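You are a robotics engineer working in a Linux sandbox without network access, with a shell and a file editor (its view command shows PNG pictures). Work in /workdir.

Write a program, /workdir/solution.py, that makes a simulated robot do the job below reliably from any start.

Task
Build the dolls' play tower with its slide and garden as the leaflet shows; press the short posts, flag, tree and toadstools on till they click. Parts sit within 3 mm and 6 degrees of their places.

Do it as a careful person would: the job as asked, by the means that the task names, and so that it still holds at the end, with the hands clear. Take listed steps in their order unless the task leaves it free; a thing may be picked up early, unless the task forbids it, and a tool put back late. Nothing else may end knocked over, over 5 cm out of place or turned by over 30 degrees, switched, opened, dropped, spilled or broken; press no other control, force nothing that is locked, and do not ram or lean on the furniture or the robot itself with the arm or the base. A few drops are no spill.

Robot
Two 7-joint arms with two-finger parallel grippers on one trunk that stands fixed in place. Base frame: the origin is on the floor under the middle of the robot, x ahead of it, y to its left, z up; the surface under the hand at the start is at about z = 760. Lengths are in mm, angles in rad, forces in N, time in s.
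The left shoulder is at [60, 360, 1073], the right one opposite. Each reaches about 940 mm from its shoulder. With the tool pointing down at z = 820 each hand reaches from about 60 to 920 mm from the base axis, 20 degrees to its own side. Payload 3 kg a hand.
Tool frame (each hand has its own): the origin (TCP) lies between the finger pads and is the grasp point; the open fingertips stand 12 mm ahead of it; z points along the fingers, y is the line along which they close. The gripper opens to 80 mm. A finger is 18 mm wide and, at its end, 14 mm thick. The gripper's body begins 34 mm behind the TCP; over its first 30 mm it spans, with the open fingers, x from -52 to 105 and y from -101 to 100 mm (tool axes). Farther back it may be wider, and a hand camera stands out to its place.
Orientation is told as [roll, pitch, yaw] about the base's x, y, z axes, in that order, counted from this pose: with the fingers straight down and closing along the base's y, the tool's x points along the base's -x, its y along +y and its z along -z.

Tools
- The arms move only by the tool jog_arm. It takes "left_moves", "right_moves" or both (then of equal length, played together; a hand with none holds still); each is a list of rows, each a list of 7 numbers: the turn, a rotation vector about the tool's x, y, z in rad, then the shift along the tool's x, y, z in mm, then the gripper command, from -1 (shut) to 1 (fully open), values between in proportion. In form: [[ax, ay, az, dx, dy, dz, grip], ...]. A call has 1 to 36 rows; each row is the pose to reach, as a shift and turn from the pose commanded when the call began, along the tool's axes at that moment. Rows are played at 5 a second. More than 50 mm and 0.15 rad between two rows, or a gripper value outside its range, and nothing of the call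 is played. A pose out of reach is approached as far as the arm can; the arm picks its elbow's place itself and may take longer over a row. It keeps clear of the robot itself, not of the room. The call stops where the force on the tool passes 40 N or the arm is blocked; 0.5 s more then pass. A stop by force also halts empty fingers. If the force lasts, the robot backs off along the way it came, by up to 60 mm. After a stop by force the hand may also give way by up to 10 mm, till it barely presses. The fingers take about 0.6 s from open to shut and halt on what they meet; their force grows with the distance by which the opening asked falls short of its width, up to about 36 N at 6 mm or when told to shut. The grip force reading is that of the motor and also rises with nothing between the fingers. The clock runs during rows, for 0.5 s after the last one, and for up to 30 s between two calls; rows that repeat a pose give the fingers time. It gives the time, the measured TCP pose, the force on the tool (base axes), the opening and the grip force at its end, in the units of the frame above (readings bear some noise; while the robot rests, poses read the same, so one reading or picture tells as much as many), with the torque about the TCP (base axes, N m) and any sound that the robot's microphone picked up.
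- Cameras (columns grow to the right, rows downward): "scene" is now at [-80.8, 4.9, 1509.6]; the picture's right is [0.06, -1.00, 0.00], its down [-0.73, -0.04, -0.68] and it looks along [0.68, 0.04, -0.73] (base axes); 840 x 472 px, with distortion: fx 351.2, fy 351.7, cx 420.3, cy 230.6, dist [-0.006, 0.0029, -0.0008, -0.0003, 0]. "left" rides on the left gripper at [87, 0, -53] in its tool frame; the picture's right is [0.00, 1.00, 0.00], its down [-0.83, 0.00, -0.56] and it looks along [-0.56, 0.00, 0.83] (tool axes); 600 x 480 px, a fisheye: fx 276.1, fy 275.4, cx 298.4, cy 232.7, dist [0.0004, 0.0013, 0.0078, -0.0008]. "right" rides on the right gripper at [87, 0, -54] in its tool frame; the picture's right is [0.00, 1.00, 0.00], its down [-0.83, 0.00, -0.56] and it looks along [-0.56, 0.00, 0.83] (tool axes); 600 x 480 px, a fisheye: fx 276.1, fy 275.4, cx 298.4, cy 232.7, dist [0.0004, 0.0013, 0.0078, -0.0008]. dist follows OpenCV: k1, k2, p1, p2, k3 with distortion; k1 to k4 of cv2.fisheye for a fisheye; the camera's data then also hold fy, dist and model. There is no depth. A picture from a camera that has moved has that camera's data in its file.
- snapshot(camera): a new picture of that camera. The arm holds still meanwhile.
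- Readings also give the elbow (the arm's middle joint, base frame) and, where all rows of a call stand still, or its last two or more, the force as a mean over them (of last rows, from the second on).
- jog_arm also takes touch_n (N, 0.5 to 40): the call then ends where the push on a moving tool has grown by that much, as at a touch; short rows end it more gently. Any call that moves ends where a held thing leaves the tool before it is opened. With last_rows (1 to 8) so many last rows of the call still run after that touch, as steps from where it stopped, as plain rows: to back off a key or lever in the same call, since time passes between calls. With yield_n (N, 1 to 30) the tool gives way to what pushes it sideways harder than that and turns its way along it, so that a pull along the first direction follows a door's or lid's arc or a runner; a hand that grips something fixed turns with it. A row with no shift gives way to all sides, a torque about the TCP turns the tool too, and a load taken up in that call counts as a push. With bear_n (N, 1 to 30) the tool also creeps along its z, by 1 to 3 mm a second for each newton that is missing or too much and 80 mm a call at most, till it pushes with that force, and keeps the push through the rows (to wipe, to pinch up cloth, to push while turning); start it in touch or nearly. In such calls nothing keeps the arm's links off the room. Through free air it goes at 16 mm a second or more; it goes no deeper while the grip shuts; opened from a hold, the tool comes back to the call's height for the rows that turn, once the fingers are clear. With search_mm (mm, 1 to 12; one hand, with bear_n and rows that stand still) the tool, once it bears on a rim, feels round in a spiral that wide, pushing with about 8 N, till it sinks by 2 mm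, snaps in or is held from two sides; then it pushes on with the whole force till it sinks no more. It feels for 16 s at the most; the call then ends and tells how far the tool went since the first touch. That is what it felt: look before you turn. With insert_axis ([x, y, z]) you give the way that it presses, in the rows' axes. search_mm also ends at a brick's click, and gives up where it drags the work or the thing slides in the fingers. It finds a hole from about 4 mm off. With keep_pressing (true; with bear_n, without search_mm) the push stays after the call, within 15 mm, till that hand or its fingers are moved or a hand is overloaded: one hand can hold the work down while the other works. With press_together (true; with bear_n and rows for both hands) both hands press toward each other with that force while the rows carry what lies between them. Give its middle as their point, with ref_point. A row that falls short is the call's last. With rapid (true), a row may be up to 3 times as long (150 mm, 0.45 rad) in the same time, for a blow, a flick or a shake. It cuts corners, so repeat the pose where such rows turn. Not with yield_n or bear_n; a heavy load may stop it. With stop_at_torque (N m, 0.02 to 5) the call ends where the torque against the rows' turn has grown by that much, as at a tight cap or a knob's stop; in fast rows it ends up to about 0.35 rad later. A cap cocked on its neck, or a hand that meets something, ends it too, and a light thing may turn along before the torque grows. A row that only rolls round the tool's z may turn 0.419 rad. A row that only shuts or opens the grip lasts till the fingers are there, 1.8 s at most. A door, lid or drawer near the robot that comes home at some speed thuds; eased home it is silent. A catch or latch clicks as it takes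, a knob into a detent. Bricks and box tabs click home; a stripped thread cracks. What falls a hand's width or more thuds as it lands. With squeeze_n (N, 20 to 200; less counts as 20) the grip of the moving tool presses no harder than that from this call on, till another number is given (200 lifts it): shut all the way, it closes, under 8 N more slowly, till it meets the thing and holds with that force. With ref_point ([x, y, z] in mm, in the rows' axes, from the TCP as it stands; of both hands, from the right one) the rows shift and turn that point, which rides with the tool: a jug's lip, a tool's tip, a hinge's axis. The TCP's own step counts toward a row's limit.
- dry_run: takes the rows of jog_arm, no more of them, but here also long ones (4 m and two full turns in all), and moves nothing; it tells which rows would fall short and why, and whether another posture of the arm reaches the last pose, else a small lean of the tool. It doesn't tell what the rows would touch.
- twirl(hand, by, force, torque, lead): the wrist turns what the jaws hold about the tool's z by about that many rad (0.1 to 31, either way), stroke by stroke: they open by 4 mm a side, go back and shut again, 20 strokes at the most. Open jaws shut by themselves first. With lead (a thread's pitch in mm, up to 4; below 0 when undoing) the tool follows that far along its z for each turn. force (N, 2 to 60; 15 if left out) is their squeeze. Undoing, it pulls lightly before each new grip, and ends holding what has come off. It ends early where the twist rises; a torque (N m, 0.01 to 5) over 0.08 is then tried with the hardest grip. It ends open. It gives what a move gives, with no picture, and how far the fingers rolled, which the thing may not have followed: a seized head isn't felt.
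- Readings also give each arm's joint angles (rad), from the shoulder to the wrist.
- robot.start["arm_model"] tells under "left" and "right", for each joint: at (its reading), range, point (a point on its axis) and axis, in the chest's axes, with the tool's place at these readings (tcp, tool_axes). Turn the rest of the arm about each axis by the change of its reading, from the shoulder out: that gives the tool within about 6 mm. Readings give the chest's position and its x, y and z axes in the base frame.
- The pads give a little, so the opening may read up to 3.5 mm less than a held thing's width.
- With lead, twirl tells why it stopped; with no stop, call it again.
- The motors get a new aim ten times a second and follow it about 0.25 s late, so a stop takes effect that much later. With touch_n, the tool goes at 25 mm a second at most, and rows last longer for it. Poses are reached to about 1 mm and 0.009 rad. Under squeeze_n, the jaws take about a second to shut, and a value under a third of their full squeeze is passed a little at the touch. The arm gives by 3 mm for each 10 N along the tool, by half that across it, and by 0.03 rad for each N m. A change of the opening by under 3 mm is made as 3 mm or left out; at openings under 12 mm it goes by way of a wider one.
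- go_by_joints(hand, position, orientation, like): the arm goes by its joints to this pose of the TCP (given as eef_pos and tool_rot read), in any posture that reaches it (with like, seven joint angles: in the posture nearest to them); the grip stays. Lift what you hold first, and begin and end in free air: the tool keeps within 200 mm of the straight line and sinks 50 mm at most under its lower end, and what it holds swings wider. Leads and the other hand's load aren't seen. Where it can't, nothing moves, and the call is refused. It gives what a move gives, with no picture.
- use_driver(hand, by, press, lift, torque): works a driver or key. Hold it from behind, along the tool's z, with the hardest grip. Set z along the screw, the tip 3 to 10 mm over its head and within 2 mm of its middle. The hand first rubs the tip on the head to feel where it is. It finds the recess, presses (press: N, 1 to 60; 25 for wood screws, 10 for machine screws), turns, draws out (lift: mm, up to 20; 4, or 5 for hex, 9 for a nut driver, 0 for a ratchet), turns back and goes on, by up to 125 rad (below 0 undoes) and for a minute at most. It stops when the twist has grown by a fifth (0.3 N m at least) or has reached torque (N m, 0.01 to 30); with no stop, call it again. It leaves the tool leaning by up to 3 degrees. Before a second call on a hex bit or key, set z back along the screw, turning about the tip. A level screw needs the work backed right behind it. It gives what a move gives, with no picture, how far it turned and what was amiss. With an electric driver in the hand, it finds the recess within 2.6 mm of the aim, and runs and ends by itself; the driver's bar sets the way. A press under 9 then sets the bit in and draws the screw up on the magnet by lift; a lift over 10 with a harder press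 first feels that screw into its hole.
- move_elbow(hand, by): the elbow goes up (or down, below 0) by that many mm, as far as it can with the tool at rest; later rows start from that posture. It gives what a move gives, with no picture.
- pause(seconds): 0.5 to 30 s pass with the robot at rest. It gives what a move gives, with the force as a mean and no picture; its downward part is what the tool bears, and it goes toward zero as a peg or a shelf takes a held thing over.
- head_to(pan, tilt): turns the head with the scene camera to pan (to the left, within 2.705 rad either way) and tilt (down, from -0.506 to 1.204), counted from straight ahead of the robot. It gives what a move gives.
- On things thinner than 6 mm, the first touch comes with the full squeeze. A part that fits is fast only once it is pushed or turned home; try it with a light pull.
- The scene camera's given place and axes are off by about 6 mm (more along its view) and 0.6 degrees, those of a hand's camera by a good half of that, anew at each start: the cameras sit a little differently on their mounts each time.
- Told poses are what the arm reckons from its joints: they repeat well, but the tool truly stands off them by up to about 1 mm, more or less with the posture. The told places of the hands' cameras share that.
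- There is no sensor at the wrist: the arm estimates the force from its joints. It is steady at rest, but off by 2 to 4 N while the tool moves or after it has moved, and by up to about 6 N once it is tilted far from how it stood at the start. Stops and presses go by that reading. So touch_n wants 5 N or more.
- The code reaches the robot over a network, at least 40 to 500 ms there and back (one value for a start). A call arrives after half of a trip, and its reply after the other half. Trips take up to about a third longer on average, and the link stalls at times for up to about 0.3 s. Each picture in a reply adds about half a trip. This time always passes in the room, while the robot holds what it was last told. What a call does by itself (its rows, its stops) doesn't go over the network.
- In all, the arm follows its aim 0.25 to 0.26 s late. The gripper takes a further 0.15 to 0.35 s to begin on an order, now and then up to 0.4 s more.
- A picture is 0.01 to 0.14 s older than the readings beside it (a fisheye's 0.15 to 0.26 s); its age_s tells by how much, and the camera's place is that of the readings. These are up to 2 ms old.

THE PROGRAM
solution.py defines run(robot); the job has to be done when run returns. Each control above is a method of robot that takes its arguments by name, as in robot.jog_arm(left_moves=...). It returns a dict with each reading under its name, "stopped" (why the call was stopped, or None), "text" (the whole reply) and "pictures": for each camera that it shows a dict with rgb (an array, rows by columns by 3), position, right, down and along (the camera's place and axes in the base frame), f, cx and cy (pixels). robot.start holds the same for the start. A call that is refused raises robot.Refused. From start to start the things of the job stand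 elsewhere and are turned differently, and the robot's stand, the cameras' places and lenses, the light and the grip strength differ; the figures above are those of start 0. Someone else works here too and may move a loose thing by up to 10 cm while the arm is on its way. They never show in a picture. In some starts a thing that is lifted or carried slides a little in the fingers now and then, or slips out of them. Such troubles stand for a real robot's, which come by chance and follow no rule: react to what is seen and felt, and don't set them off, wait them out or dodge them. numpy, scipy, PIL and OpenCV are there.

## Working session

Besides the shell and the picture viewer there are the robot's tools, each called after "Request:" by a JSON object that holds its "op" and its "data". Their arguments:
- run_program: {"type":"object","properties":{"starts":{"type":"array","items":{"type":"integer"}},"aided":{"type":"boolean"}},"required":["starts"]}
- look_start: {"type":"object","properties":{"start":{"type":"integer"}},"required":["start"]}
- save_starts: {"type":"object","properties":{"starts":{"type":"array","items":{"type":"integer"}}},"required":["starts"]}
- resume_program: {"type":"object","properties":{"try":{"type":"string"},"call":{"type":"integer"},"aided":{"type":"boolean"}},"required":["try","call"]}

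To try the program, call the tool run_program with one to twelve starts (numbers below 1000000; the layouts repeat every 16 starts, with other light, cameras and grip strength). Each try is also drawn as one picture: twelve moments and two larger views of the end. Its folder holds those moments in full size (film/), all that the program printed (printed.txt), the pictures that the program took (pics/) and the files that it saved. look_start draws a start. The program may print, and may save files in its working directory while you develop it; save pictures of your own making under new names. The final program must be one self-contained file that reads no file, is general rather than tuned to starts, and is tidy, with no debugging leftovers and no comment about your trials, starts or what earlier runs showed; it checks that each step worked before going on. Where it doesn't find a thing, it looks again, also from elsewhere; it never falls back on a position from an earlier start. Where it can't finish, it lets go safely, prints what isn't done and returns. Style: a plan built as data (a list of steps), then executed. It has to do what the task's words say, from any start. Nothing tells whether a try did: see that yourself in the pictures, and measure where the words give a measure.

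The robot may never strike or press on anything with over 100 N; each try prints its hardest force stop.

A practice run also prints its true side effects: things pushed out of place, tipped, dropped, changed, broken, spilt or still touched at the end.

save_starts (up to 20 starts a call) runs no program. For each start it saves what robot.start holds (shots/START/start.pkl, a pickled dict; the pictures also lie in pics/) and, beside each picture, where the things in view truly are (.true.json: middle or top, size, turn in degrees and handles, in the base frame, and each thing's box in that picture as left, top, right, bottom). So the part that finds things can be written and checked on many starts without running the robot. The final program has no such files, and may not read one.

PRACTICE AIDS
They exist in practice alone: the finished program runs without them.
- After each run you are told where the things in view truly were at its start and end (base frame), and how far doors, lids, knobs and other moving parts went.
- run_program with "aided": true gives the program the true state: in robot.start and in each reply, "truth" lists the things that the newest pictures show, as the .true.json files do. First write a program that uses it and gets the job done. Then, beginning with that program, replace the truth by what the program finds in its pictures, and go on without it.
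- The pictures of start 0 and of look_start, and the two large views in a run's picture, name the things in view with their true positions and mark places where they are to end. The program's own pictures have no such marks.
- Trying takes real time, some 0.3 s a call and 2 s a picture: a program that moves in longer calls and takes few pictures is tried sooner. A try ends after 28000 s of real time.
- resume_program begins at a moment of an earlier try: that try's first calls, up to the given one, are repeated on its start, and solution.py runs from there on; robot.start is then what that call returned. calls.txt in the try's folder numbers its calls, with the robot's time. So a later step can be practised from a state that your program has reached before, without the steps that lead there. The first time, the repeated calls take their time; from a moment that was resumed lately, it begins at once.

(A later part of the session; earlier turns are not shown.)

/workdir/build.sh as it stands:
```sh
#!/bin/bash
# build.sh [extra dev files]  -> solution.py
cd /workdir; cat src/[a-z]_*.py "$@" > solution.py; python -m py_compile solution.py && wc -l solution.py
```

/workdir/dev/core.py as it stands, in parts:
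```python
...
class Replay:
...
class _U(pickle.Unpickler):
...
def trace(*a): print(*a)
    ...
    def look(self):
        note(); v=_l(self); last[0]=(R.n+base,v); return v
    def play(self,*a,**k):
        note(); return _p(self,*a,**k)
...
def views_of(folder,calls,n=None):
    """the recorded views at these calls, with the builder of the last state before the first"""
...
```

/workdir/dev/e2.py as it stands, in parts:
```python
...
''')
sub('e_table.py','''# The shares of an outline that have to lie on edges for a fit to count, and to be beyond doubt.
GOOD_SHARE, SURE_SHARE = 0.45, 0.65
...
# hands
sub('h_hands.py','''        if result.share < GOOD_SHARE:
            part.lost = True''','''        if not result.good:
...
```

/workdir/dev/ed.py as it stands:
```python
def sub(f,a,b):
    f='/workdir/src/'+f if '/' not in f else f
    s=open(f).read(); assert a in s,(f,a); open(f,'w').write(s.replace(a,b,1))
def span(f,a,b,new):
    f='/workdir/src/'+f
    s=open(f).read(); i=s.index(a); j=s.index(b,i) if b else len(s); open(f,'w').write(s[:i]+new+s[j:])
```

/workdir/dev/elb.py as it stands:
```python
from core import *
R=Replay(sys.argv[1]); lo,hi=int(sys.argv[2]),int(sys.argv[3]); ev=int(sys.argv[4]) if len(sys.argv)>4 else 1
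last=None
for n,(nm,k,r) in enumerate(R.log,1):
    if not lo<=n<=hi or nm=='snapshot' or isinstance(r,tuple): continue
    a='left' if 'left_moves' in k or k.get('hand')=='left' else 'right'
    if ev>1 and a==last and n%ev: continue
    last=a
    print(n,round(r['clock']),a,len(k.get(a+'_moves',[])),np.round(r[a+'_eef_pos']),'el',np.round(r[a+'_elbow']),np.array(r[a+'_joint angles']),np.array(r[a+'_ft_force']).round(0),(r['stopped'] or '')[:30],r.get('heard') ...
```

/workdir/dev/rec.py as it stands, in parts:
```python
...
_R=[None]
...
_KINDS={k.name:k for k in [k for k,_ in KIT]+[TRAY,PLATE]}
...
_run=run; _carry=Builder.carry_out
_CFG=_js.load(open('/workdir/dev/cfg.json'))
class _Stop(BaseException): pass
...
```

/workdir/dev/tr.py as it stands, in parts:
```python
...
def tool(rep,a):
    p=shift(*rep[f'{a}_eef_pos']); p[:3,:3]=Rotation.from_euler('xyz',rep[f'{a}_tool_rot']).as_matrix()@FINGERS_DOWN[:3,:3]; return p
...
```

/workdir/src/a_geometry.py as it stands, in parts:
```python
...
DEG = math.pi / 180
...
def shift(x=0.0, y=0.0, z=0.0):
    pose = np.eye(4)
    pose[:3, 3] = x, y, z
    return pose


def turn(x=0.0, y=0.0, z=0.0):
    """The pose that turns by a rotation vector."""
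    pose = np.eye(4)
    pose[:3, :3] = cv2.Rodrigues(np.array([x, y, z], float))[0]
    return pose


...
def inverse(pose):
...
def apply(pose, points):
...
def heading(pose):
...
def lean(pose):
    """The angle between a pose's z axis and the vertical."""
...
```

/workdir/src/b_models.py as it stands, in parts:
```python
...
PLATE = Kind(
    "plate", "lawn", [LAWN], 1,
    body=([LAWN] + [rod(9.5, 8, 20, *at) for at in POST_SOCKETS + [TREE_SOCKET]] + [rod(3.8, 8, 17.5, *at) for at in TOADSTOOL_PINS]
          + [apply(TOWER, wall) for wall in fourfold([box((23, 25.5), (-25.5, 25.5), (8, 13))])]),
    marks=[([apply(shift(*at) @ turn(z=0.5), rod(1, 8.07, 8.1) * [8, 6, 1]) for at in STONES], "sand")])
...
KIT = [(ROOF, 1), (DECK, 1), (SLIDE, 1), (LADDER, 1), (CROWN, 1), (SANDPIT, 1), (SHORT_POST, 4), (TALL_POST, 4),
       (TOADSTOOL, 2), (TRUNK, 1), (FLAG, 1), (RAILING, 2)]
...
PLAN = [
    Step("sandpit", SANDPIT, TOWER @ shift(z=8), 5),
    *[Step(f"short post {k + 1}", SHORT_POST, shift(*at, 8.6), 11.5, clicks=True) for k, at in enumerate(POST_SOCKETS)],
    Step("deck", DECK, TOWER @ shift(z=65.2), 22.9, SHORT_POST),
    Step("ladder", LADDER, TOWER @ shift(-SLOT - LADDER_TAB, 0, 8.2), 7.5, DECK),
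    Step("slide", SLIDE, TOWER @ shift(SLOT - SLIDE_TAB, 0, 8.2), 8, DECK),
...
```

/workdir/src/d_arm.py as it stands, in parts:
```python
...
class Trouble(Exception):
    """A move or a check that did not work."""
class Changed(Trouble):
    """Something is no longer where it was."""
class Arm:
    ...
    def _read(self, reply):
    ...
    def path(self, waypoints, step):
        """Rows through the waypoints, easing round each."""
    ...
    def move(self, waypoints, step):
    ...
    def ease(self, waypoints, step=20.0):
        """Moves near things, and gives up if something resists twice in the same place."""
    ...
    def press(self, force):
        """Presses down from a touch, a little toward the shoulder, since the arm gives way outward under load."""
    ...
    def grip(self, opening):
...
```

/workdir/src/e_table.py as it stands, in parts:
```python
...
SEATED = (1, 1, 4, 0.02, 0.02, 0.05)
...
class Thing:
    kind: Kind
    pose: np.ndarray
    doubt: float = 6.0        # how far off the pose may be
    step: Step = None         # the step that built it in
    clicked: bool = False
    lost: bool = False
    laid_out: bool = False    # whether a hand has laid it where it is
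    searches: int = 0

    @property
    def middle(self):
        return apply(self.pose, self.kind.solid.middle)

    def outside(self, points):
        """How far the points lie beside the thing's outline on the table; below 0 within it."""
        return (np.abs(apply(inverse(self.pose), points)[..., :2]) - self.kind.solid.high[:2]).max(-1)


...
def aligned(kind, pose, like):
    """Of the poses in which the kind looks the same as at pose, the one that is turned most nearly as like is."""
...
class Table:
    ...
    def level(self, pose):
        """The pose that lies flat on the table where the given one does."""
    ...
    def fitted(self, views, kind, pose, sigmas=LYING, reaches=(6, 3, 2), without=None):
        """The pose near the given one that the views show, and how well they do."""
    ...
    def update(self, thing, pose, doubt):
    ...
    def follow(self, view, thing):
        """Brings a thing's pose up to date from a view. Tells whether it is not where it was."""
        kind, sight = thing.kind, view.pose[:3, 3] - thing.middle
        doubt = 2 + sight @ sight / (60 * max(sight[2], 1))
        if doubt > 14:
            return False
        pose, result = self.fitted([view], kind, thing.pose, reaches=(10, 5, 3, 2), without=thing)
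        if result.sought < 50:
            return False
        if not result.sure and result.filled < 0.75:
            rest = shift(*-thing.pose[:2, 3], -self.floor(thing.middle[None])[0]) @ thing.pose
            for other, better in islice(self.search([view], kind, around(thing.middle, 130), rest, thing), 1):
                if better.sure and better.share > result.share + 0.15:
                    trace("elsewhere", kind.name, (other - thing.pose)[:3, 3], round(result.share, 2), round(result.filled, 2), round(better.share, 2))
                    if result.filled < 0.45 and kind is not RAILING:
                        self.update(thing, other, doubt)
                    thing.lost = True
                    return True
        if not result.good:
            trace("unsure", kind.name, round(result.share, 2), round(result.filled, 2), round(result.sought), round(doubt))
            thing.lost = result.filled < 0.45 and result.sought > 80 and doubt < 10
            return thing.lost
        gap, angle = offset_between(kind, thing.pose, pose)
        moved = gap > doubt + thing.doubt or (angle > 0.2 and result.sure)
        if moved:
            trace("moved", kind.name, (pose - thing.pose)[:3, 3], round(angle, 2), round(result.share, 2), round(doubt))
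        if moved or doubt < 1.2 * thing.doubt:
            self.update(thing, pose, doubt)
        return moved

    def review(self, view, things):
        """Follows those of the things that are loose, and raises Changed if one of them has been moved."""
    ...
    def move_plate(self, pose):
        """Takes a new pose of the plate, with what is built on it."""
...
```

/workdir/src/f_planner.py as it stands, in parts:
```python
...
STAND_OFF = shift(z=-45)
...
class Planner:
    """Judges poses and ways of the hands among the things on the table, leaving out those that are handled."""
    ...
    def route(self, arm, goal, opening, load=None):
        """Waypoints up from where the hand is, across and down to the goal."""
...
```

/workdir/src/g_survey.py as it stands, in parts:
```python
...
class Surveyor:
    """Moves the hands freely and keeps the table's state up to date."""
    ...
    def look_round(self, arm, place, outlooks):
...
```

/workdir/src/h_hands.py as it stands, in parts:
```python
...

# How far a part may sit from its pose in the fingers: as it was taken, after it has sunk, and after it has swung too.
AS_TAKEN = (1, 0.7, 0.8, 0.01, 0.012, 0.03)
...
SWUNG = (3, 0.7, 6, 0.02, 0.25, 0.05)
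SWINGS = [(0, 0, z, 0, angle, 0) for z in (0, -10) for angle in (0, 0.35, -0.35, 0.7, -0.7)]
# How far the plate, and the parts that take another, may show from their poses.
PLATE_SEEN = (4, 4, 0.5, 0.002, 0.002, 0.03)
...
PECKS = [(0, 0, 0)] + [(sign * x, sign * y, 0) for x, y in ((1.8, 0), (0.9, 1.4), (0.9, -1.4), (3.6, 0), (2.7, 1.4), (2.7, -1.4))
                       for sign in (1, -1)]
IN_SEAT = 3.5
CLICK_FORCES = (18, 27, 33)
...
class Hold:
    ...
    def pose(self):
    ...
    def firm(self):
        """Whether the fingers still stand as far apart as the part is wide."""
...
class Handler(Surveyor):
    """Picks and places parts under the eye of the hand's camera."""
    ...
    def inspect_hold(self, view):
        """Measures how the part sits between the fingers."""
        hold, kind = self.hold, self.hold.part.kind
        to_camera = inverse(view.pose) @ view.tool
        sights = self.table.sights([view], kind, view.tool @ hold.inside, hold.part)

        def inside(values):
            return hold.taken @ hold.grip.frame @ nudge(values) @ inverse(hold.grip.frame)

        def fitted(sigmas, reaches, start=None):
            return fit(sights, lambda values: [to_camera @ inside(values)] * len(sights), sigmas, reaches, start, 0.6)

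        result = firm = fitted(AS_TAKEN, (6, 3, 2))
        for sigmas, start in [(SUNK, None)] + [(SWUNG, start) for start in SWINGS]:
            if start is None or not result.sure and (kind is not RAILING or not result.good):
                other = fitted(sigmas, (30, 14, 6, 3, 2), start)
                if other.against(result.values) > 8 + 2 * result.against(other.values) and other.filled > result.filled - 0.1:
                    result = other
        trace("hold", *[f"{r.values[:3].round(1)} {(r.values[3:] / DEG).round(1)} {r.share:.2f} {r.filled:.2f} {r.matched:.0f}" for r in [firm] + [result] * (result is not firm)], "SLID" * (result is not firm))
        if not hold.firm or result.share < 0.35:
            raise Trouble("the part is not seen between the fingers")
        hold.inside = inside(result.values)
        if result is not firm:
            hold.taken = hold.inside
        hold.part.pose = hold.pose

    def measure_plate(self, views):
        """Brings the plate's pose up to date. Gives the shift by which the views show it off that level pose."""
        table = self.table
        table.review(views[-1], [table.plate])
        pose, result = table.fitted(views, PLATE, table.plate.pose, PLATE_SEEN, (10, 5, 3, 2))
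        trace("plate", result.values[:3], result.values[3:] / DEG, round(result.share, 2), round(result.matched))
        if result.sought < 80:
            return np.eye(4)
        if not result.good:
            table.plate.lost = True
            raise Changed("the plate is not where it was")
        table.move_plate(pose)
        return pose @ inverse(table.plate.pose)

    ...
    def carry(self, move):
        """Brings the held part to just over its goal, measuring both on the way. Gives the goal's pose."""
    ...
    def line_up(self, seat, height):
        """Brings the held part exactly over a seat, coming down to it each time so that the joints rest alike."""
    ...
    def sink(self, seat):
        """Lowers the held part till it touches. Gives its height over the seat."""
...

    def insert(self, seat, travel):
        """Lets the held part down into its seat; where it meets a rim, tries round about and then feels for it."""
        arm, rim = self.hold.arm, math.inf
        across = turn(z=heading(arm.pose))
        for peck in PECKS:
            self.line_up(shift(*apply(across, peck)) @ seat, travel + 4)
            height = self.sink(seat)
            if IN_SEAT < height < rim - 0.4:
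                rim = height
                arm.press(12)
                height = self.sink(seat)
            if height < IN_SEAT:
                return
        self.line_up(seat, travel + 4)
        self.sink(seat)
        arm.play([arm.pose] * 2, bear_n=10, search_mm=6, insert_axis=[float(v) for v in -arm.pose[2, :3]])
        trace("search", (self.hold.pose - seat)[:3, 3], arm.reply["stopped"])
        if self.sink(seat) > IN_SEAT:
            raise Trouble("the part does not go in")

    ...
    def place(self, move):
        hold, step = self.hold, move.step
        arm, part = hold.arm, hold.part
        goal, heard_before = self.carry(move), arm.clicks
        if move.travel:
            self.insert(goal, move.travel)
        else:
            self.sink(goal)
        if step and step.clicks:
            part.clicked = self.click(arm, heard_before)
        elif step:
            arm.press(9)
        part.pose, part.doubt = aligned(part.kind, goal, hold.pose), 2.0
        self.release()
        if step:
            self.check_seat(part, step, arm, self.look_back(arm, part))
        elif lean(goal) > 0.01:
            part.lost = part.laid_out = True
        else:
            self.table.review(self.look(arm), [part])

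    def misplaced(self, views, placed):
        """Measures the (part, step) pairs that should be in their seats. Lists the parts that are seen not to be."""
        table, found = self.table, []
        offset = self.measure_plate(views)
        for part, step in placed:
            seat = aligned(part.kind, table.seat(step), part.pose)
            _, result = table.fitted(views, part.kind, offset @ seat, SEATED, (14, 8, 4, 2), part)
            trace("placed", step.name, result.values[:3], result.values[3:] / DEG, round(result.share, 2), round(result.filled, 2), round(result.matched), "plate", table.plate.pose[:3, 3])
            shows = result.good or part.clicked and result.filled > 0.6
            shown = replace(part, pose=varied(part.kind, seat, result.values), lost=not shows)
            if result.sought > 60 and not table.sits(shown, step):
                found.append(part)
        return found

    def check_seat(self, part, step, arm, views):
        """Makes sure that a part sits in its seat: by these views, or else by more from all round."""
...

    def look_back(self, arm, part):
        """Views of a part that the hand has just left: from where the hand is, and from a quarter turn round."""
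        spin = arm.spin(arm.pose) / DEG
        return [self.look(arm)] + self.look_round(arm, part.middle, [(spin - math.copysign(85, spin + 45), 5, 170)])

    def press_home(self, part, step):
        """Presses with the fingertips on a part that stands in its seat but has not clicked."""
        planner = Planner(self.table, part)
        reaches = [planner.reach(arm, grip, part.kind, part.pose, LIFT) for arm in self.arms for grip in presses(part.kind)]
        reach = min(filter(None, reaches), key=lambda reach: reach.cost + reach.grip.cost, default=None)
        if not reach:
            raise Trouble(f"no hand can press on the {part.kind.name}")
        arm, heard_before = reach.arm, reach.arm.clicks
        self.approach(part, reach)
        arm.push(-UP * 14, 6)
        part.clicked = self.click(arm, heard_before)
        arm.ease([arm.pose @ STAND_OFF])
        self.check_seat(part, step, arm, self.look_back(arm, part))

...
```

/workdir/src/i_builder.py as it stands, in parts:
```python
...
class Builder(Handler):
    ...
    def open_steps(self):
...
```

```bash
cd /workdir; cat > /tmp/e3.py <<'EOF'
import sys; sys.path.insert(0,'/workdir/dev')
from ed import *
sub('e_table.py','''    searches: int = 0
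''','''    searches: int = 0
    missed_from: list = field(default_factory=list)   # the camera's places from which it did not show as expected

    def miss(self, view):
        """Takes it for lost, unless a view from the same place has raised that alarm before. Tells whether it does."""
        eye = view.pose[:3, 3]
        self.lost = all(np.linalg.norm(eye - other) > 30 for other in self.missed_from)
        self.missed_from.append(eye)
        return self.lost
''')
sub('e_table.py','''        if result.sought < 50:
            return False
''','''        if result.sought < (250 if thing is self.plate else 50):
            return False
''')
sub('e_table.py','''                if better.sure and better.share > result.share + 0.15:''','''                if better.sure and better.share > result.share + 0.15 and thing.miss(view):''')
sub('e_table.py','''                        self.update(thing, other, doubt)
                    thing.lost = True
                    return True
''','''                        self.update(thing, other, doubt)
                        thing.lost = True
                    return True
''')
sub('e_table.py','''            thing.lost = result.filled < 0.45 and result.sought > 80 and doubt < 10
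            return thing.lost
''','''            return result.filled < 0.45 and result.sought > 80 and doubt < 10 and thing.miss(view)
''')
sub('h_hands.py','''        if result.sought < 80:
            return np.eye(4)
        if not result.good:
            table.plate.lost = True
            raise Changed("the plate is not where it was")
        table.move_plate(pose)
''','''        if not result.good and result.sought > 80 and table.plate.miss(views[-1]):
            raise Changed("the plate is not where it was")
        if not result.good or result.sought < 80:
            return np.eye(4)
        table.move_plate(pose)
''')
sub('h_hands.py','''                if other.against(result.values) > 8 + 2 * result.against(other.values) and other.filled > result.filled - 0.1:
''','''                if (other.against(result.values) > 8 + 2 * result.against(other.values)
                        and other.share > max(result.share - 0.03, min(2 * firm.share, 0.55)) and other.filled > result.filled - 0.1):
''')
sub('h_hands.py','result.share < 0.35:','result.share < 0.28:')
span('h_hands.py','    def insert(self, seat, travel):','    def misplaced(self, views, placed):','''    def feel(self, seat, radius):
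        """Lets the held part, which is in touch, feel round for its way in. Gives its height over the seat."""
        arm = self.hold.arm
        arm.play([arm.pose] * 2, bear_n=10, search_mm=radius, insert_axis=[float(v) for v in -arm.pose[2, :3]])
        trace("search", radius, (self.hold.pose - seat)[:3, 3], arm.reply["stopped"])
        return self.sink(seat)

    def insert(self, seat, travel):
        """Lets the held part down into its seat; where it meets a rim, tries round about and then feels for it."""
        arm, lowest, highest = self.hold.arm, math.inf, travel
        across = turn(z=heading(arm.pose))
        for peck in PECKS:
            self.line_up(shift(*apply(across, peck)) @ seat, travel + 4)
            height = self.sink(seat)
            highest = max(highest, height)
            home = IN_SEAT + min(highest - travel, 4)
            if home < height < lowest - 0.4:
                lowest = height
                arm.press(12)
                height = self.sink(seat)
                if home < height < highest - 1.2:
                    height = self.feel(seat, 2)
            if height < home:
                return
        self.line_up(seat, travel + 4)
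        if self.sink(seat) > home and self.feel(seat, 5) > home:
            raise Trouble("the part does not go in")

    def click(self, arm, heard_before):
        """Presses harder and harder till a click is heard. Tells whether one was."""
        for force in CLICK_FORCES:
            if arm.clicks == heard_before:
                z0 = arm.pose[2, 3]; trace("press", force)
                arm.press(force)
                trace("pressed", round(arm.pose[2, 3] - z0, 1), arm.force)
        return arm.clicks > heard_before

    def release(self):
        """Opens the fingers and draws them back; if the part comes along, grips it again. Gives a view from there."""
        hold, self.hold = self.hold, None
        arm, part = hold.arm, hold.part
        arm.grip(hold.grip.opening)
        arm.ease([arm.pose @ STAND_OFF])
        view = self.look(arm)
        _, stayed = self.table.fitted([view], part.kind, part.pose, SEATED, without=part)
        _, came = self.table.fitted([view], part.kind, hold.pose, CLINGING, (24, 12, 6, 3, 2), part)
        trace("released", *[f"{r.share:.2f} {r.filled:.2f} {r.matched:.0f}" for r in (stayed, came)])
        if came.sure and came.score > stayed.score and not part.clicked:
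            arm.grip(0)
            if hold.firm:
                self.hold = hold
                raise Changed(f"the {part.kind.name} clings to a finger")
            arm.grip(hold.grip.opening)
        return view

    def place(self, move):
        hold, step = self.hold, move.step
        arm, part = hold.arm, hold.part
        goal, heard_before = self.carry(move), arm.clicks
        if move.travel:
            self.insert(goal, move.travel)
        else:
            self.sink(goal)
        if step and step.clicks:
            part.clicked = self.click(arm, heard_before)
        elif step:
            arm.press(9)
        part.pose, part.doubt = aligned(part.kind, goal, hold.pose), 2.0
        view = self.release()
        if step:
            self.check_seat(part, step, arm, [view, self.look_across(arm, part)])
        elif lean(goal) > 0.01:
            part.lost = part.laid_out = True
        else:
            self.table.review(view, [part])

''')
span('h_hands.py','    def look_back(self, arm, part):','    def press_home(self, part, step):','''    def look_across(self, arm, part):
        """A view of a part that the hand has just left, from a quarter turn round."""
        spin = arm.spin(arm.pose) / DEG
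        return self.look_round(arm, part.middle, [(spin - math.copysign(85, spin + 45), 5, 170)])[0]

''')
sub('h_hands.py','self.check_seat(part, step, arm, self.look_back(arm, part))','self.check_seat(part, step, arm, [self.look(arm), self.look_across(arm, part)])')
sub('h_hands.py','''SWINGS = ''','''CLINGING = (5, 5, 3, 0.03, 0.03, 0.03)
SWINGS = ''')
sub('h_hands.py','''# How far a part may sit from its pose in the fingers: as it was taken, after it has sunk, and after it has swung too.''','''# How far a part may sit from its pose in the hand: as taken, after it has sunk or swung too, and with the fingers open.''')
EOF
python /tmp/e3.py; cd dev; cat > t48.py <<'EOF'
from core import *
# release test on recorded data: for each "placed" step find first snapshot after the release
import re
res=[]
for name in ['017_start25','017_start1','017_start22','017_start18']:
    R=Replay(name); ns=sorted(int(x.split('state_')[1][:-4]) for x in glob.glob(f'/workdir/runs/{name}/state_*.pkl'))
    tr=open(f'/workdir/runs/{name}/trace.txt').read().split('\n'); step=None; seen=set()
    for l in tr:
        m=re.match(r'\[(\d+)\] state (.*)',l)
        if m: step=[s for s in PLAN if s.name==m[2]][0]; n0=int(m[1]); continue
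        m=re.match(r'\[(\d+)\] placed (.*?) \[',l)
        if m and step and m[2]==step.name and step not in seen:
            seen.add(step); c=int(m[1])-2
            if R.log[c-1][0]!='snapshot': continue
            b,(v,)=views_of(name,[c],n0); t=b.table
            r=R.log[c-3][2]; a=v.arm; a._read({**r,'heard':None}); rel=a.pose.copy()
            parts=[p for p in t.parts if p.kind is step.kind and not p.step]
            seat=t.seat(step); pl,_=t.fitted([v],PLATE,t.plate.pose,PLATE_SEEN,(10,5,3,2)); seat=t.level(pl)@step.seat
            for p in parts: p.pose=shift(2000)
            _,s=t.fitted([v],step.kind,seat,SEATED); _,cm=t.fitted([v],step.kind,v.tool@inverse(rel)@seat,CLINGING,(24,12,6,3,2))
            res.append((cm.share,name,c,step.name,[f"{r.share:.2f} {r.filled:.2f} {r.matched:.0f}" for r in (s,cm)],cm.sure and cm.score>s.score))
for r in sorted(res,reverse=True)[:10]: print(r[1:])
print(len(res))
EOF
python t48.py
```

```text
('017_start25', 404, 'tall post 3', ['0.52 0.78 108', '0.71 0.92 238'], np.True_)
('017_start1', 311, 'railing 2', ['0.81 0.99 155', '0.56 0.99 98'], np.False_)
('017_start25', 330, 'railing 2', ['0.80 0.96 209', '0.45 0.84 73'], np.False_)
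('017_start25', 283, 'slide', ['0.98 0.99 377', '0.45 0.46 245'], np.False_)
('017_start1', 380, 'tall post 3', ['0.90 1.00 216', '0.43 0.64 134'], np.False_)
('017_start18', 416, 'roof', ['0.97 1.00 640', '0.42 0.43 297'], np.False_)
('017_start18', 295, 'railing 2', ['0.97 1.00 298', '0.42 0.62 206'], np.False_)
('017_start22', 308, 'railing 1', ['0.98 0.99 538', '0.42 0.51 243'], np.False_)
('017_start18', 246, 'slide', ['0.97 0.99 359', '0.40 0.40 161'], np.False_)
('017_start22', 276, 'slide', ['0.93 0.98 347', '0.40 0.43 205'], np.False_)
77
```

```bash
cd /workdir; python - <<'EOF'
import sys; sys.path.insert(0,'/workdir/dev')
from ed import *
sub('h_hands.py','if came.sure and came.score','if came.good and came.score')
EOF
cat > dev/drop.py <<'EOF'


# dev only: drops parts on purpose and skips clicks
_D={}
def _setup(b):
    if not _D:
        rnd=np.random.default_rng(int(abs(_R[0].start['left_eef_pos'][0]*10+np.asarray(_R[0].start['pictures']['left']['rgb']).sum()))+_CFG.get('seed',0))
        kinds=[_KINDS[k] for k in _CFG.get('kinds',[k.name for k,_ in KIT])]
        chosen=[kinds[i] for i in rnd.permutation(len(kinds))[:_CFG.get('drops',0)]]
        _D['drop']={[s for s in PLAN if s.kind is k][rnd.integers(sum(s.kind is k for s in PLAN))].name:rnd.uniform(0.05,0.95) for k in chosen}
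        cl=[s.name for s in PLAN if s.clicks]
        _D['noclick']={cl[i] for i in rnd.permutation(len(cl))[:_CFG.get('noclick',0)]}
        print('DROPS',{k:round(v,2) for k,v in _D['drop'].items()},'NOCLICK',_D['noclick'])
_travel=Surveyor.travel
def _dropping(self,arm,goal):
    hold=self.hold
    if hold and hold.arm is arm and self.aim:
        _setup(self); step=self.open_steps()[0]
        if step.name in _D['drop'] and step.kind is hold.part.kind:
            f=_D['drop'].pop(step.name)
            poses=arm.path(Planner(self.table,hold.part).route(arm,goal,hold.width,hold.load),30)
            arm.play(poses[:max(int(f*len(poses)),1)]); trace('DROP',step.name,hold.pose[:3,3])
            arm.grip(80); arm.grip(0)
            raise Trouble('the held thing left the tool (emulated)')
    return _travel(self,arm,goal)
Surveyor.travel=_dropping
_click=Handler.click
def _noclick(self,arm,before):
    _setup(self); step=self.open_steps()[0]
    if step.name in _D['noclick']:
        _D['noclick'].discard(step.name); trace('NOCLICK',step.name); return arm.clicks>before
    return _click(self,arm,before)
Handler.click=_noclick
EOF
echo '{"drops":4,"noclick":2}' > dev/cfg.json; ./build.sh dev/rec.py dev/drop.py
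```

```text
2450 solution.py
```

Request:
{"op": "run_program", "data": {"starts": [26,27,28,29,30,31], "aided": true}}

```text
start 26: the program ran to its end; ended at 2824 s after 1026 calls; force stops 0; side effects: none; picture: runs/018_start26/film.png
truly, at the start (base frame, mm): tower lawn plate middle [599.0, 48.0, 770.0], turned -91.0 degrees; toy sandpit middle [713.0, -256.0, 773.0], turned -93.0 degrees; tall post middle [550.0, 354.0, 808.0], turned -90.0 degrees; tall post middle [550.0, 310.0, 808.0], turned -90.0 degrees; tall post middle [550.0, 266.0, 808.0], turned -90.0 degrees; tall post middle [550.0, 222.0, 808.0], turned -90.0 degrees; tower deck middle [638.0, 318.0, 776.0], turned -90.0 degrees; slide chute middle [805.0, -216.0, 804.0], turned -93.0 degrees; toy ladder middle [717.0, -166.0, 804.0], turned 87.0 degrees; toy railing middle [638.0, 224.0, 787.0], turned 0.0 degrees; toy railing middle [776.0, 224.0, 787.0], turned 0.0 degrees; tower roof middle [776.0, 316.0, 794.0], turned -90.0 degrees; short post middle [505.0, 354.0, 804.0], turned -90.0 degrees; short post middle [505.0, 310.0, 804.0], turned -90.0 degrees; short post middle [505.0, 266.0, 804.0], turned -90.0 degrees; short post middle [505.0, 222.0, 804.0], turned -90.0 degrees
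truly, at the end (base frame, mm): tower lawn plate middle [581.0, 18.0, 770.0], turned -90.0 degrees; toy sandpit middle [603.0, 56.0, 777.0], turned 90.0 degrees; tall post middle [617.0, 350.0, 810.0], turned -135.0 degrees; tall post middle [593.0, 314.0, 814.0], turned -108.0 degrees; tall post middle [569.0, 276.0, 817.0], turned -135.0 degrees; tall post middle [548.0, 156.0, 776.0], turned -25.0 degrees; tower deck middle [602.0, 55.0, 829.0], turned -90.0 degrees; slide chute middle [601.0, -47.0, 808.0], turned -91.0 degrees; toy ladder middle [600.0, 116.0, 811.0], turned 92.0 degrees; toy railing middle [595.0, 164.0, 768.0], turned -14.0 degrees; toy railing middle [560.0, 55.0, 847.0], turned -90.0 degrees; tower roof middle [779.0, 171.0, 800.0], turned -121.0 degrees; short post middle [643.0, 15.0, 809.0], turned -136.0 degrees; short post middle [563.0, 16.0, 809.0], turned -57.0 degrees; short post middle [643.0, 95.0, 809.0], turned -87.0 degrees; short post middle [563.0, 96.0, 809.0], turned -91.0 degrees
DROPS {'trunk': 0.67, 'deck': 0.32, 'ladder': 0.65, 'tall post 3': 0.52} NOCLICK {'toadstool 2', 'crown'}
deck: the held thing left the tool (emulated)
ladder: the held thing left the tool (emulated)
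railing 2: the fingers shut on nothing
railing 2: the railing does not show clearly
railing 2: the fingers shut on nothing
railing 2: not where it was: railing
railing 2: stopped in row 6 (left hand): the held thing left the tool; the commanded pose is now the measured one
Stopped: the railing is not to be found
Not done: railing 2, tall post 1, tall post 2, tall post 3, tall post 4, roof, trunk, flag, toadstool 1, toadstool 2, crown
calls 1026 real s 2693 cpu s 421

start 27: the program ran to its end; ended at 658 s after 246 calls; force stops 0; side effects: none; picture: runs/018_start27/film.png
truly, at the start (base frame, mm): tower lawn plate middle [525.0, -73.0, 770.0], turned -8.0 degrees; toy sandpit middle [711.0, -347.0, 773.0], turned -93.0 degrees; tall post middle [550.0, 254.0, 808.0], turned -90.0 degrees; tall post middle [550.0, 210.0, 808.0], turned -90.0 degrees; tall post middle [550.0, 166.0, 808.0], turned -90.0 degrees; tall post middle [550.0, 122.0, 808.0], turned -90.0 degrees; tower deck middle [638.0, 218.0, 776.0], turned -90.0 degrees; slide chute middle [803.0, -307.0, 804.0], turned -93.0 degrees; toy ladder middle [715.0, -257.0, 804.0], turned 87.0 degrees; toy railing middle [638.0, 124.0, 787.0], turned 0.0 degrees; toy railing middle [776.0, 124.0, 787.0], turned 0.0 degrees; tower roof middle [776.0, 216.0, 794.0], turned -90.0 degrees; short post middle [505.0, 254.0, 804.0], turned -90.0 degrees; short post middle [505.0, 210.0, 804.0], turned -90.0 degrees; short post middle [505.0, 166.0, 804.0], turned -90.0 degrees; short post middle [505.0, 122.0, 804.0], turned -90.0 degrees
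truly, at the end (base frame, mm): tower lawn plate middle [526.0, -74.0, 770.0], turned -8.0 degrees; toy sandpit middle [491.0, -47.0, 777.0], turned 172.0 degrees; tall post middle [550.0, 254.0, 808.0], turned -90.0 degrees; tall post middle [550.0, 210.0, 808.0], turned -90.0 degrees; tall post middle [550.0, 166.0, 808.0], turned -90.0 degrees; tall post middle [550.0, 122.0, 808.0], turned -90.0 degrees; tower deck middle [491.0, -47.0, 829.0], turned 82.0 degrees; slide chute middle [803.0, -307.0, 804.0], turned -93.0 degrees; toy ladder middle [299.0, 48.0, 774.0], turned -38.0 degrees; toy railing middle [638.0, 124.0, 787.0], turned 0.0 degrees; toy railing middle [776.0, 124.0, 787.0], turned 0.0 degrees; tower roof middle [776.0, 216.0, 794.0], turned -90.0 degrees; short post middle [536.0, -13.0, 809.0], turned -69.0 degrees; short post middle [525.0, -92.0, 809.0], turned 156.0 degrees; short post middle [457.0, -2.0, 809.0], turned -81.0 degrees; short post middle [446.0, -81.0, 809.0], turned -7.0 degrees
DROPS {'ladder': 0.54, 'toadstool 1': 0.73, 'roof': 0.69, 'railing 1': 0.08} NOCLICK {'short post 4', 'crown'}
ladder: the held thing left the tool (emulated)
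ladder: the arm fell short
ladder: the arm fell short
Stopped: the ladder is not to be found
Not done: ladder, slide, railing 1, railing 2, tall post 1, tall post 2, tall post 3, tall post 4, roof, trunk, flag, toadstool 1, toadstool 2, crown
calls 246 real s 744 cpu s 53

start 28: the program ran to its end; ended at 2741 s after 990 calls; force stops 0; side effects: none; picture: runs/018_start28/film.png
truly, at the start (base frame, mm): tower lawn plate middle [658.0, -42.0, 770.0], turned -9.0 degrees; toy sandpit middle [803.0, -325.0, 773.0], turned -91.0 degrees; tall post middle [646.0, 246.0, 808.0], turned -91.0 degrees; tall post middle [646.0, 202.0, 808.0], turned -91.0 degrees; tall post middle [645.0, 158.0, 808.0], turned -91.0 degrees; tall post middle [645.0, 114.0, 808.0], turned -91.0 degrees; tower deck middle [734.0, 209.0, 776.0], turned -91.0 degrees; slide chute middle [893.0, -282.0, 804.0], turned -91.0 degrees; toy ladder middle [804.0, -234.0, 804.0], turned 89.0 degrees; toy railing middle [733.0, 115.0, 787.0], turned -1.0 degrees; toy railing middle [871.0, 113.0, 787.0], turned -1.0 degrees; tower roof middle [872.0, 205.0, 794.0], turned -91.0 degrees; short post middle [601.0, 247.0, 804.0], turned -91.0 degrees; short post middle [601.0, 203.0, 804.0], turned -91.0 degrees; short post middle [600.0, 159.0, 804.0], turned -91.0 degrees; short post middle [600.0, 115.0, 804.0], turned -91.0 degrees
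truly, at the end (base frame, mm): tower lawn plate middle [653.0, -44.0, 770.0], turned -9.0 degrees; toy sandpit middle [619.0, -16.0, 777.0], turned 81.0 degrees; tall post middle [665.0, 17.0, 878.0], turned 166.0 degrees; tall post middle [652.0, -62.0, 878.0], turned -69.0 degrees; tall post middle [574.0, -49.0, 878.0], turned -84.0 degrees; tall post middle [586.0, 30.0, 878.0], turned -69.0 degrees; tower deck middle [619.0, -16.0, 829.0], turned 81.0 degrees; slide chute middle [719.0, -32.0, 808.0], turned -9.0 degrees; toy ladder middle [557.0, -6.0, 808.0], turned 171.0 degrees; toy railing middle [612.0, -58.0, 847.0], turned 171.0 degrees; toy railing middle [626.0, 26.0, 847.0], turned -9.0 degrees; tower roof middle [619.0, -16.0, 944.0], turned -99.0 degrees; short post middle [652.0, -62.0, 809.0], turned -115.0 degrees; short post middle [586.0, 30.0, 809.0], turned -84.0 degrees; short post middle [574.0, -49.0, 809.0], turned -69.0 degrees; toy tree trunk middle [736.0, -110.0, 802.0], turned 4.0 degrees
DROPS {'crown': 0.48, 'roof': 0.17, 'flag': 0.83, 'short post 1': 0.5} NOCLICK {'short post 3', 'short post 1'}
short post 1: the held thing left the tool (emulated)
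roof: the held thing left the tool (emulated)
flag: the held thing left the tool (emulated)
flag: the fingers shut on nothing
flag: the hand met something
flag: the hand met something
flag: the hand met something
flag: the arm fell short
flag: the hand met something
flag: the hand met something
flag: the hand met something
flag: the hand met something
toadstool 1: the part is not seen between the fingers
toadstool 1: the part has slid, so that the hand has no room
toadstool 1: the toadstool does not show clearly
toadstool 1: the toadstool does not show clearly
toadstool 1: the toadstool does not show clearly
toadstool 1: the toadstool does not show clearly
toadstool 1: the part is not seen between the fingers
toadstool 1: the part is not seen between the fingers
toadstool 1: the part is not seen between the fingers
toadstool 1: the toadstool does not show clearly
Refused('row 1 steps farther than a row can; nothing moved')
calls 990 real s 2810 cpu s 362

start 29: the program ran to its end; ended at 2237 s after 830 calls; force stops 0; side effects: none; picture: runs/018_start29/film.png
truly, at the start (base frame, mm): tower lawn plate middle [635.0, -103.0, 770.0], turned 162.0 degrees; toy sandpit middle [715.0, -401.0, 773.0], turned -88.0 degrees; tall post middle [550.0, 204.0, 808.0], turned -90.0 degrees; tall post middle [550.0, 160.0, 808.0], turned -90.0 degrees; tall post middle [550.0, 116.0, 808.0], turned -90.0 degrees; tall post middle [550.0, 72.0, 808.0], turned -90.0 degrees; tower deck middle [638.0, 168.0, 776.0], turned -90.0 degrees; slide chute middle [803.0, -353.0, 804.0], turned -88.0 degrees; toy ladder middle [711.0, -311.0, 804.0], turned 92.0 degrees; toy railing middle [638.0, 74.0, 787.0], turned 0.0 degrees; toy railing middle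 [776.0, 74.0, 787.0], turned 0.0 degrees; tower roof middle [776.0, 166.0, 794.0], turned -90.0 degrees; short post middle [505.0, 204.0, 804.0], turned -90.0 degrees; short post middle [505.0, 160.0, 804.0], turned -90.0 degrees; short post middle [505.0, 116.0, 804.0], turned -90.0 degrees; short post middle [505.0, 72.0, 804.0], turned -90.0 degrees
truly, at the end (base frame, mm): tower lawn plate middle [625.0, -101.0, 770.0], turned 162.0 degrees; toy sandpit middle [654.0, -134.0, 777.0], turned 162.0 degrees; tall post middle [604.0, -160.0, 878.0], turned -168.0 degrees; tall post middle [680.0, -184.0, 878.0], turned -153.0 degrees; tall post middle [705.0, -108.0, 878.0], turned -123.0 degrees; tall post middle [628.0, -84.0, 878.0], turned -92.0 degrees; tower deck middle [654.0, -134.0, 829.0], turned 72.0 degrees; slide chute middle [558.0, -102.0, 808.0], turned 162.0 degrees; toy ladder middle [714.0, -154.0, 808.0], turned -18.0 degrees; toy railing middle [667.0, -93.0, 847.0], turned 162.0 degrees; toy railing middle [641.0, -175.0, 847.0], turned -18.0 degrees; tower roof middle [655.0, -134.0, 944.0], turned 162.0 degrees; short post middle [604.0, -160.0, 809.0], turned -123.0 degrees; short post middle [628.0, -84.0, 809.0], turned -109.0 degrees; short post middle [680.0, -184.0, 809.0], turned -122.0 degrees; toy flag middle [648.0, -132.0, 985.0], turned 162.0 degrees
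DROPS {'slide': 0.7, 'deck': 0.9, 'short post 1': 0.23, 'crown': 0.56} NOCLICK {'toadstool 1', 'short post 3'}
short post 1: the held thing left the tool (emulated)
deck: the held thing left the tool (emulated)
slide: the held thing left the tool (emulated)
crown: the held thing left the tool (emulated)
The play tower is built.
calls 830 real s 2257 cpu s 188

start 30: the program ran to its end; ended at 1264 s after 531 calls; force stops 0; side effects: tower trunk is still touched; picture: runs/018_start30/film.png
truly, at the start (base frame, mm): tower lawn plate middle [672.0, 34.0, 770.0], turned -88.0 degrees; toy sandpit middle [805.0, -252.0, 773.0], turned -90.0 degrees; tall post middle [650.0, 354.0, 808.0], turned -90.0 degrees; tall post middle [650.0, 310.0, 808.0], turned -90.0 degrees; tall post middle [650.0, 266.0, 808.0], turned -90.0 degrees; tall post middle [650.0, 222.0, 808.0], turned -90.0 degrees; tower deck middle [738.0, 318.0, 776.0], turned -90.0 degrees; slide chute middle [895.0, -208.0, 804.0], turned -90.0 degrees; toy ladder middle [805.0, -162.0, 804.0], turned 90.0 degrees; toy railing middle [738.0, 224.0, 787.0], turned 0.0 degrees; toy railing middle [876.0, 224.0, 787.0], turned 0.0 degrees; tower roof middle [876.0, 316.0, 794.0], turned -90.0 degrees; short post middle [605.0, 354.0, 804.0], turned -90.0 degrees; short post middle [605.0, 310.0, 804.0], turned -90.0 degrees; short post middle [605.0, 266.0, 804.0], turned -90.0 degrees; short post middle [605.0, 222.0, 804.0], turned -90.0 degrees
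truly, at the end (base frame, mm): tower lawn plate middle [673.0, 38.0, 770.0], turned -88.0 degrees; toy sandpit middle [693.0, 76.0, 777.0], turned -88.0 degrees; tall post middle [735.0, 37.0, 878.0], turned -118.0 degrees; tall post middle [655.0, 35.0, 878.0], turned 170.0 degrees; tall post middle [733.0, 117.0, 878.0], turned -73.0 degrees; tall post middle [653.0, 115.0, 878.0], turned -74.0 degrees; tower deck middle [694.0, 76.0, 829.0], turned 92.0 degrees; slide chute middle [696.0, -25.0, 808.0], turned -89.0 degrees; toy ladder middle [692.0, 139.0, 808.0], turned 92.0 degrees; toy railing middle [651.0, 75.0, 847.0], turned -88.0 degrees; toy railing middle [737.0, 78.0, 847.0], turned -88.0 degrees; tower roof middle [694.0, 76.0, 944.0], turned -88.0 degrees; short post middle [655.0, 35.0, 809.0], turned -163.0 degrees; short post middle [653.0, 115.0, 809.0], turned -163.0 degrees; toy tree trunk middle [624.0, -48.0, 890.0], turned -5.0 degrees; toy tree top middle [715.0, -162.0, 787.0], turned -90.0 degrees
DROPS {'toadstool 2': 0.65, 'trunk': 0.81, 'crown': 0.24, 'deck': 0.26} NOCLICK {'short post 1', 'flag'}
deck: the held thing left the tool (emulated)
trunk: the held thing left the tool (emulated)
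trunk: stopped in row 5 (right hand): the arm was blocked (forearm on something outside); the commanded pose is now the measured one
Refused('row 1 steps farther than a row can; nothing moved')
calls 531 real s 1478 cpu s 91

start 31: the program ran to its end; ended at 2613 s after 904 calls; force stops 0; side effects: none; picture: runs/018_start31/film.png
truly, at the start (base frame, mm): tower lawn plate middle [623.0, -64.0, 770.0], turned -93.0 degrees; toy sandpit middle [770.0, -355.0, 773.0], turned -89.0 degrees; tall post middle [600.0, 254.0, 808.0], turned -90.0 degrees; tall post middle [600.0, 210.0, 808.0], turned -90.0 degrees; tall post middle [600.0, 166.0, 808.0], turned -90.0 degrees; tall post middle [600.0, 122.0, 808.0], turned -90.0 degrees; tower deck middle [688.0, 218.0, 776.0], turned -90.0 degrees; slide chute middle [859.0, -310.0, 804.0], turned -89.0 degrees; toy ladder middle [769.0, -265.0, 804.0], turned 91.0 degrees; toy railing middle [688.0, 124.0, 787.0], turned 0.0 degrees; toy railing middle [826.0, 124.0, 787.0], turned 0.0 degrees; tower roof middle [826.0, 216.0, 794.0], turned -90.0 degrees; short post middle [555.0, 254.0, 804.0], turned -90.0 degrees; short post middle [555.0, 210.0, 804.0], turned -90.0 degrees; short post middle [555.0, 166.0, 804.0], turned -90.0 degrees; short post middle [555.0, 122.0, 804.0], turned -90.0 degrees
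truly, at the end (base frame, mm): tower lawn plate middle [622.0, -64.0, 770.0], turned -92.0 degrees; toy sandpit middle [645.0, -26.0, 777.0], turned -2.0 degrees; tall post middle [683.0, -68.0, 878.0], turned -122.0 degrees; tall post middle [604.0, -65.0, 878.0], turned 160.0 degrees; tall post middle [686.0, 12.0, 878.0], turned -77.0 degrees; tall post middle [606.0, 15.0, 878.0], turned -107.0 degrees; tower deck middle [644.0, -27.0, 829.0], turned 88.0 degrees; slide chute middle [641.0, -128.0, 808.0], turned -92.0 degrees; toy ladder middle [646.0, 36.0, 808.0], turned 88.0 degrees; toy railing middle [687.0, -29.0, 847.0], turned 88.0 degrees; toy railing middle [601.0, -25.0, 847.0], turned 87.0 degrees; tower roof middle [645.0, -27.0, 944.0], turned -92.0 degrees; short post middle [604.0, -65.0, 809.0], turned -76.0 degrees; short post middle [686.0, 12.0, 809.0], turned -152.0 degrees; short post middle [606.0, 15.0, 809.0], turned -76.0 degrees; toy flag middle [675.0, -248.0, 770.0], turned -42.0 degrees
DROPS {'sandpit': 0.06, 'roof': 0.1, 'flag': 0.59, 'railing 2': 0.31} NOCLICK {'toadstool 2', 'flag'}
sandpit: the held thing left the tool (emulated)
short post 2: not where it was: railing
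ladder: not where it was: tall post
railing 2: the held thing left the tool (emulated)
roof: the held thing left the tool (emulated)
flag: the held thing left the tool (emulated)
flag: the fingers shut on nothing
Stopped: the flag is not to be found
Not done: flag, toadstool 1, toadstool 2, crown
calls 904 real s 2691 cpu s 394
```

```bash
cd /workdir; cat > dev/show.sh <<'EOF'
#!/bin/bash
# show.sh folder from to  (call numbers)
awk -v a=$2 -v b=$3 '{n=substr($1,2)+0} $1!~/^\[/{if(p)print;next} {p=(n>=a&&n<=b)} p' /workdir/runs/$1/trace.txt | grep -v "\] lined\|\] plate \|\] host \|\] press \|\] released" | cut -c1-${4:-190}
EOF
chmod +x dev/show.sh; grep -n "DROP" runs/018_start30/trace.txt; dev/show.sh 018_start30 478 600; cd dev; python elb.py 018_start30 515 531
```

```text
125:[203] DROP deck [721.48 295.44 898.1 ]
352:[492] DROP trunk [625.38 -55.93 869.36]
[483] placed roof [ 0.08 -0.16 -0.77] [-0.11 -0.49  0.12] 0.92 1.0 1113 plate [673.31  37.37 760.  ]
[483] state trunk
[483] == trunk trunk right 8 8 (0, 0, 42) 0.2
[488] part [ 0.03 -0.07 -0.02  0.   -0.    0.  ] 0.93 0.96 392
[492] DROP trunk [625.38 -55.93 869.36]
[494] TROUBLE the held thing left the tool (emulated)
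[515] locate trunk [457.   9. 773.] | 859 [464.  38. 769.] 92 0.96 1.00 | 719 [464.  38. 769.] 92 0.97 1.00 | 339 [445. -26. 764.] 84 0.68 0.96
[515] == trunk trunk right 24 68 (0, 0, 42) 6.1
[521] unsure trunk 0.54 0.52 182 8
[521] part [-1.47  3.1   0.24 -0.    0.   -0.  ] 0.62 0.68 215
[526] hold [ 0.2 -0.2  0.1] [-0.1 -0.1 -0. ] 0.76 0.96 95 
[526] off [ 0.03  0.28 58.93] 0.3
[527] TROUBLE stopped in row 5 (right hand): the arm was blocked (forearm on something outside); the commanded pose is now the measured one
[529] => trunk 0.1
[531] REFUSED jog_arm row 1 steps farther than a row can; nothing moved
[531] Traceback (most recent call last):
  File "solution.py", line 2413, in run
    _run(r)
    ~~~~^^^
  File "solution.py", line 2356, in run
    builder.carry_out(step)
    ~~~~~~~~~~~~~~~~~^^^^^^
  File "solution.py", line 2400, in _saving
    trace('state',step.name); return _carry(self,step,*a)
                                     ~~~~~~^^^^^^^^^^^^^^
  File "solution.py", line 2320, in carry_out
    self.advance(step)
    ~~~~~~~~~~~~^^^^^^
  File "solution.py", line 2300, in advance
    self.place(move) if move else self.lay_down()
    ~~~~~~~~~~^^^^^^
  File "solution.py", line 2079, in place
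    goal, heard_before = self.carry(move), arm.clicks
                         ~~~~~~~~~~^^^^^^
  File "solution.py", line 1987, in carry
    self.travel(arm, way[-1])
    ~~~~~~~~~~~^^^^^^^^^^^^^^
  File "solution.py", line 2442, in _dropping
    return _travel(self,arm,goal)
  File "solution.py", line 1645, in travel
    arm.move(Planner(self.table, hold.part).route(arm, goal, hold.width, hold.load), 30)
    ~~~~~~~~^^^^^^^^^^^^^^^^^^^^^^^^^^^^^^^^^^^^^^^^^^^^^^^^^^^^^^^^^^^^^^^^^^^^^^^^^^^^
  File "solution.py", line 930, in move
    stopped = self.play(self.path(waypoints, step))
  File "solution.py", line 911, in play
    self._read(self.robot.jog_arm(**{f"{self.name}_moves": self._rows(poses[first:first + 36])}, **options))
               ~~~~~~~~~~~~~~~~~~^^^^^^^^^^^^^^^^^^^^^^^^^^^^^^^^^^^^^^^^^^^^^^^^^^^^^^^^^^^^^^^^^^^^^^^^^^
  File "solution.py", line 2376, in call
    try: rep=f(**kw)
             ~^^^^^^
           ~~~~~~~~~~~~^^
Refused: row 1 steps farther than a row can; nothing moved

516 1224 left 36 [ 386.  461. 1100.] el [ -89.  553. 1290.] [-2.47  1.01  2.36  2.59 -0.64  1.42  0.23] [-0. -1. -0.]  
517 1226 left 6 [ 380.  520. 1100.] el [ -99.  551. 1285.] [-2.52  1.02  2.29  2.53 -0.7   1.46  0.64] [-1. -1. -0.]  
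518 1232 right 24 [438. -50. 878.] el [  43. -155. 1327.] [-1.09 -0.58  1.81  2.49  1.56  0.72 -1.77] [0. 0. 2.]  
520 1236 right 8 [447. -26. 818.] el [  59. -106. 1278.] [-1.27 -0.75  2.04  2.38  1.77  0.75 -1.86] [-1. -3. -0.]  
522 1241 right 10 [450.  -5. 776.] el [  67.  -81. 1243.] [-1.35 -0.87  2.15  2.29  1.89  0.77 -1.88] [ 0. -2.  2.]  
523 1242 right 2 [450.  -5. 776.] el [  67.  -81. 1243.] [-1.35 -0.87  2.15  2.29  1.89  0.77 -1.88] [ 0. -2.  1.]  
524 1244 right 4 [450.  -4. 791.] el [  66.  -89. 1255.] [-1.33 -0.83  2.13  2.3   1.84  0.76 -1.86] [-1. -2. -0.]  
525 1251 right 28 [615. -53. 876.] el [  30.  -37. 1036.] [-1.25 -1.58  2.    2.08  1.36  0.02 -2.69] [-0. -2.  3.]  
527 1254 right 5 [616. -53. 846.] el [  38.  -38. 1026.] [-1.28 -1.6   2.05  2.06  1.27 -0.03 -2.58] [-1. -2.  1.] stopped in row 5 (right hand): 
528 1255 right 2 [616. -53. 846.] el [  38.  -38. 1026.] [-1.28 -1.6   2.05  2.06  1.27 -0.03 -2.58] [-1. -2.  2.]  
529 1257 right 4 [616. -53. 859.] el [  40.  -35. 1044.] [-1.28 -1.54  2.05  2.09  1.2  -0.05 -2.56] [-1. -2.  2.]  
530 1264 right 36 [615. -56. 898.] el [  98.  -46. 1153.] [-1.45 -1.22  1.94  2.33 -0.07 -0.57 -0.6 ] [-0. -1.  1.]  
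```

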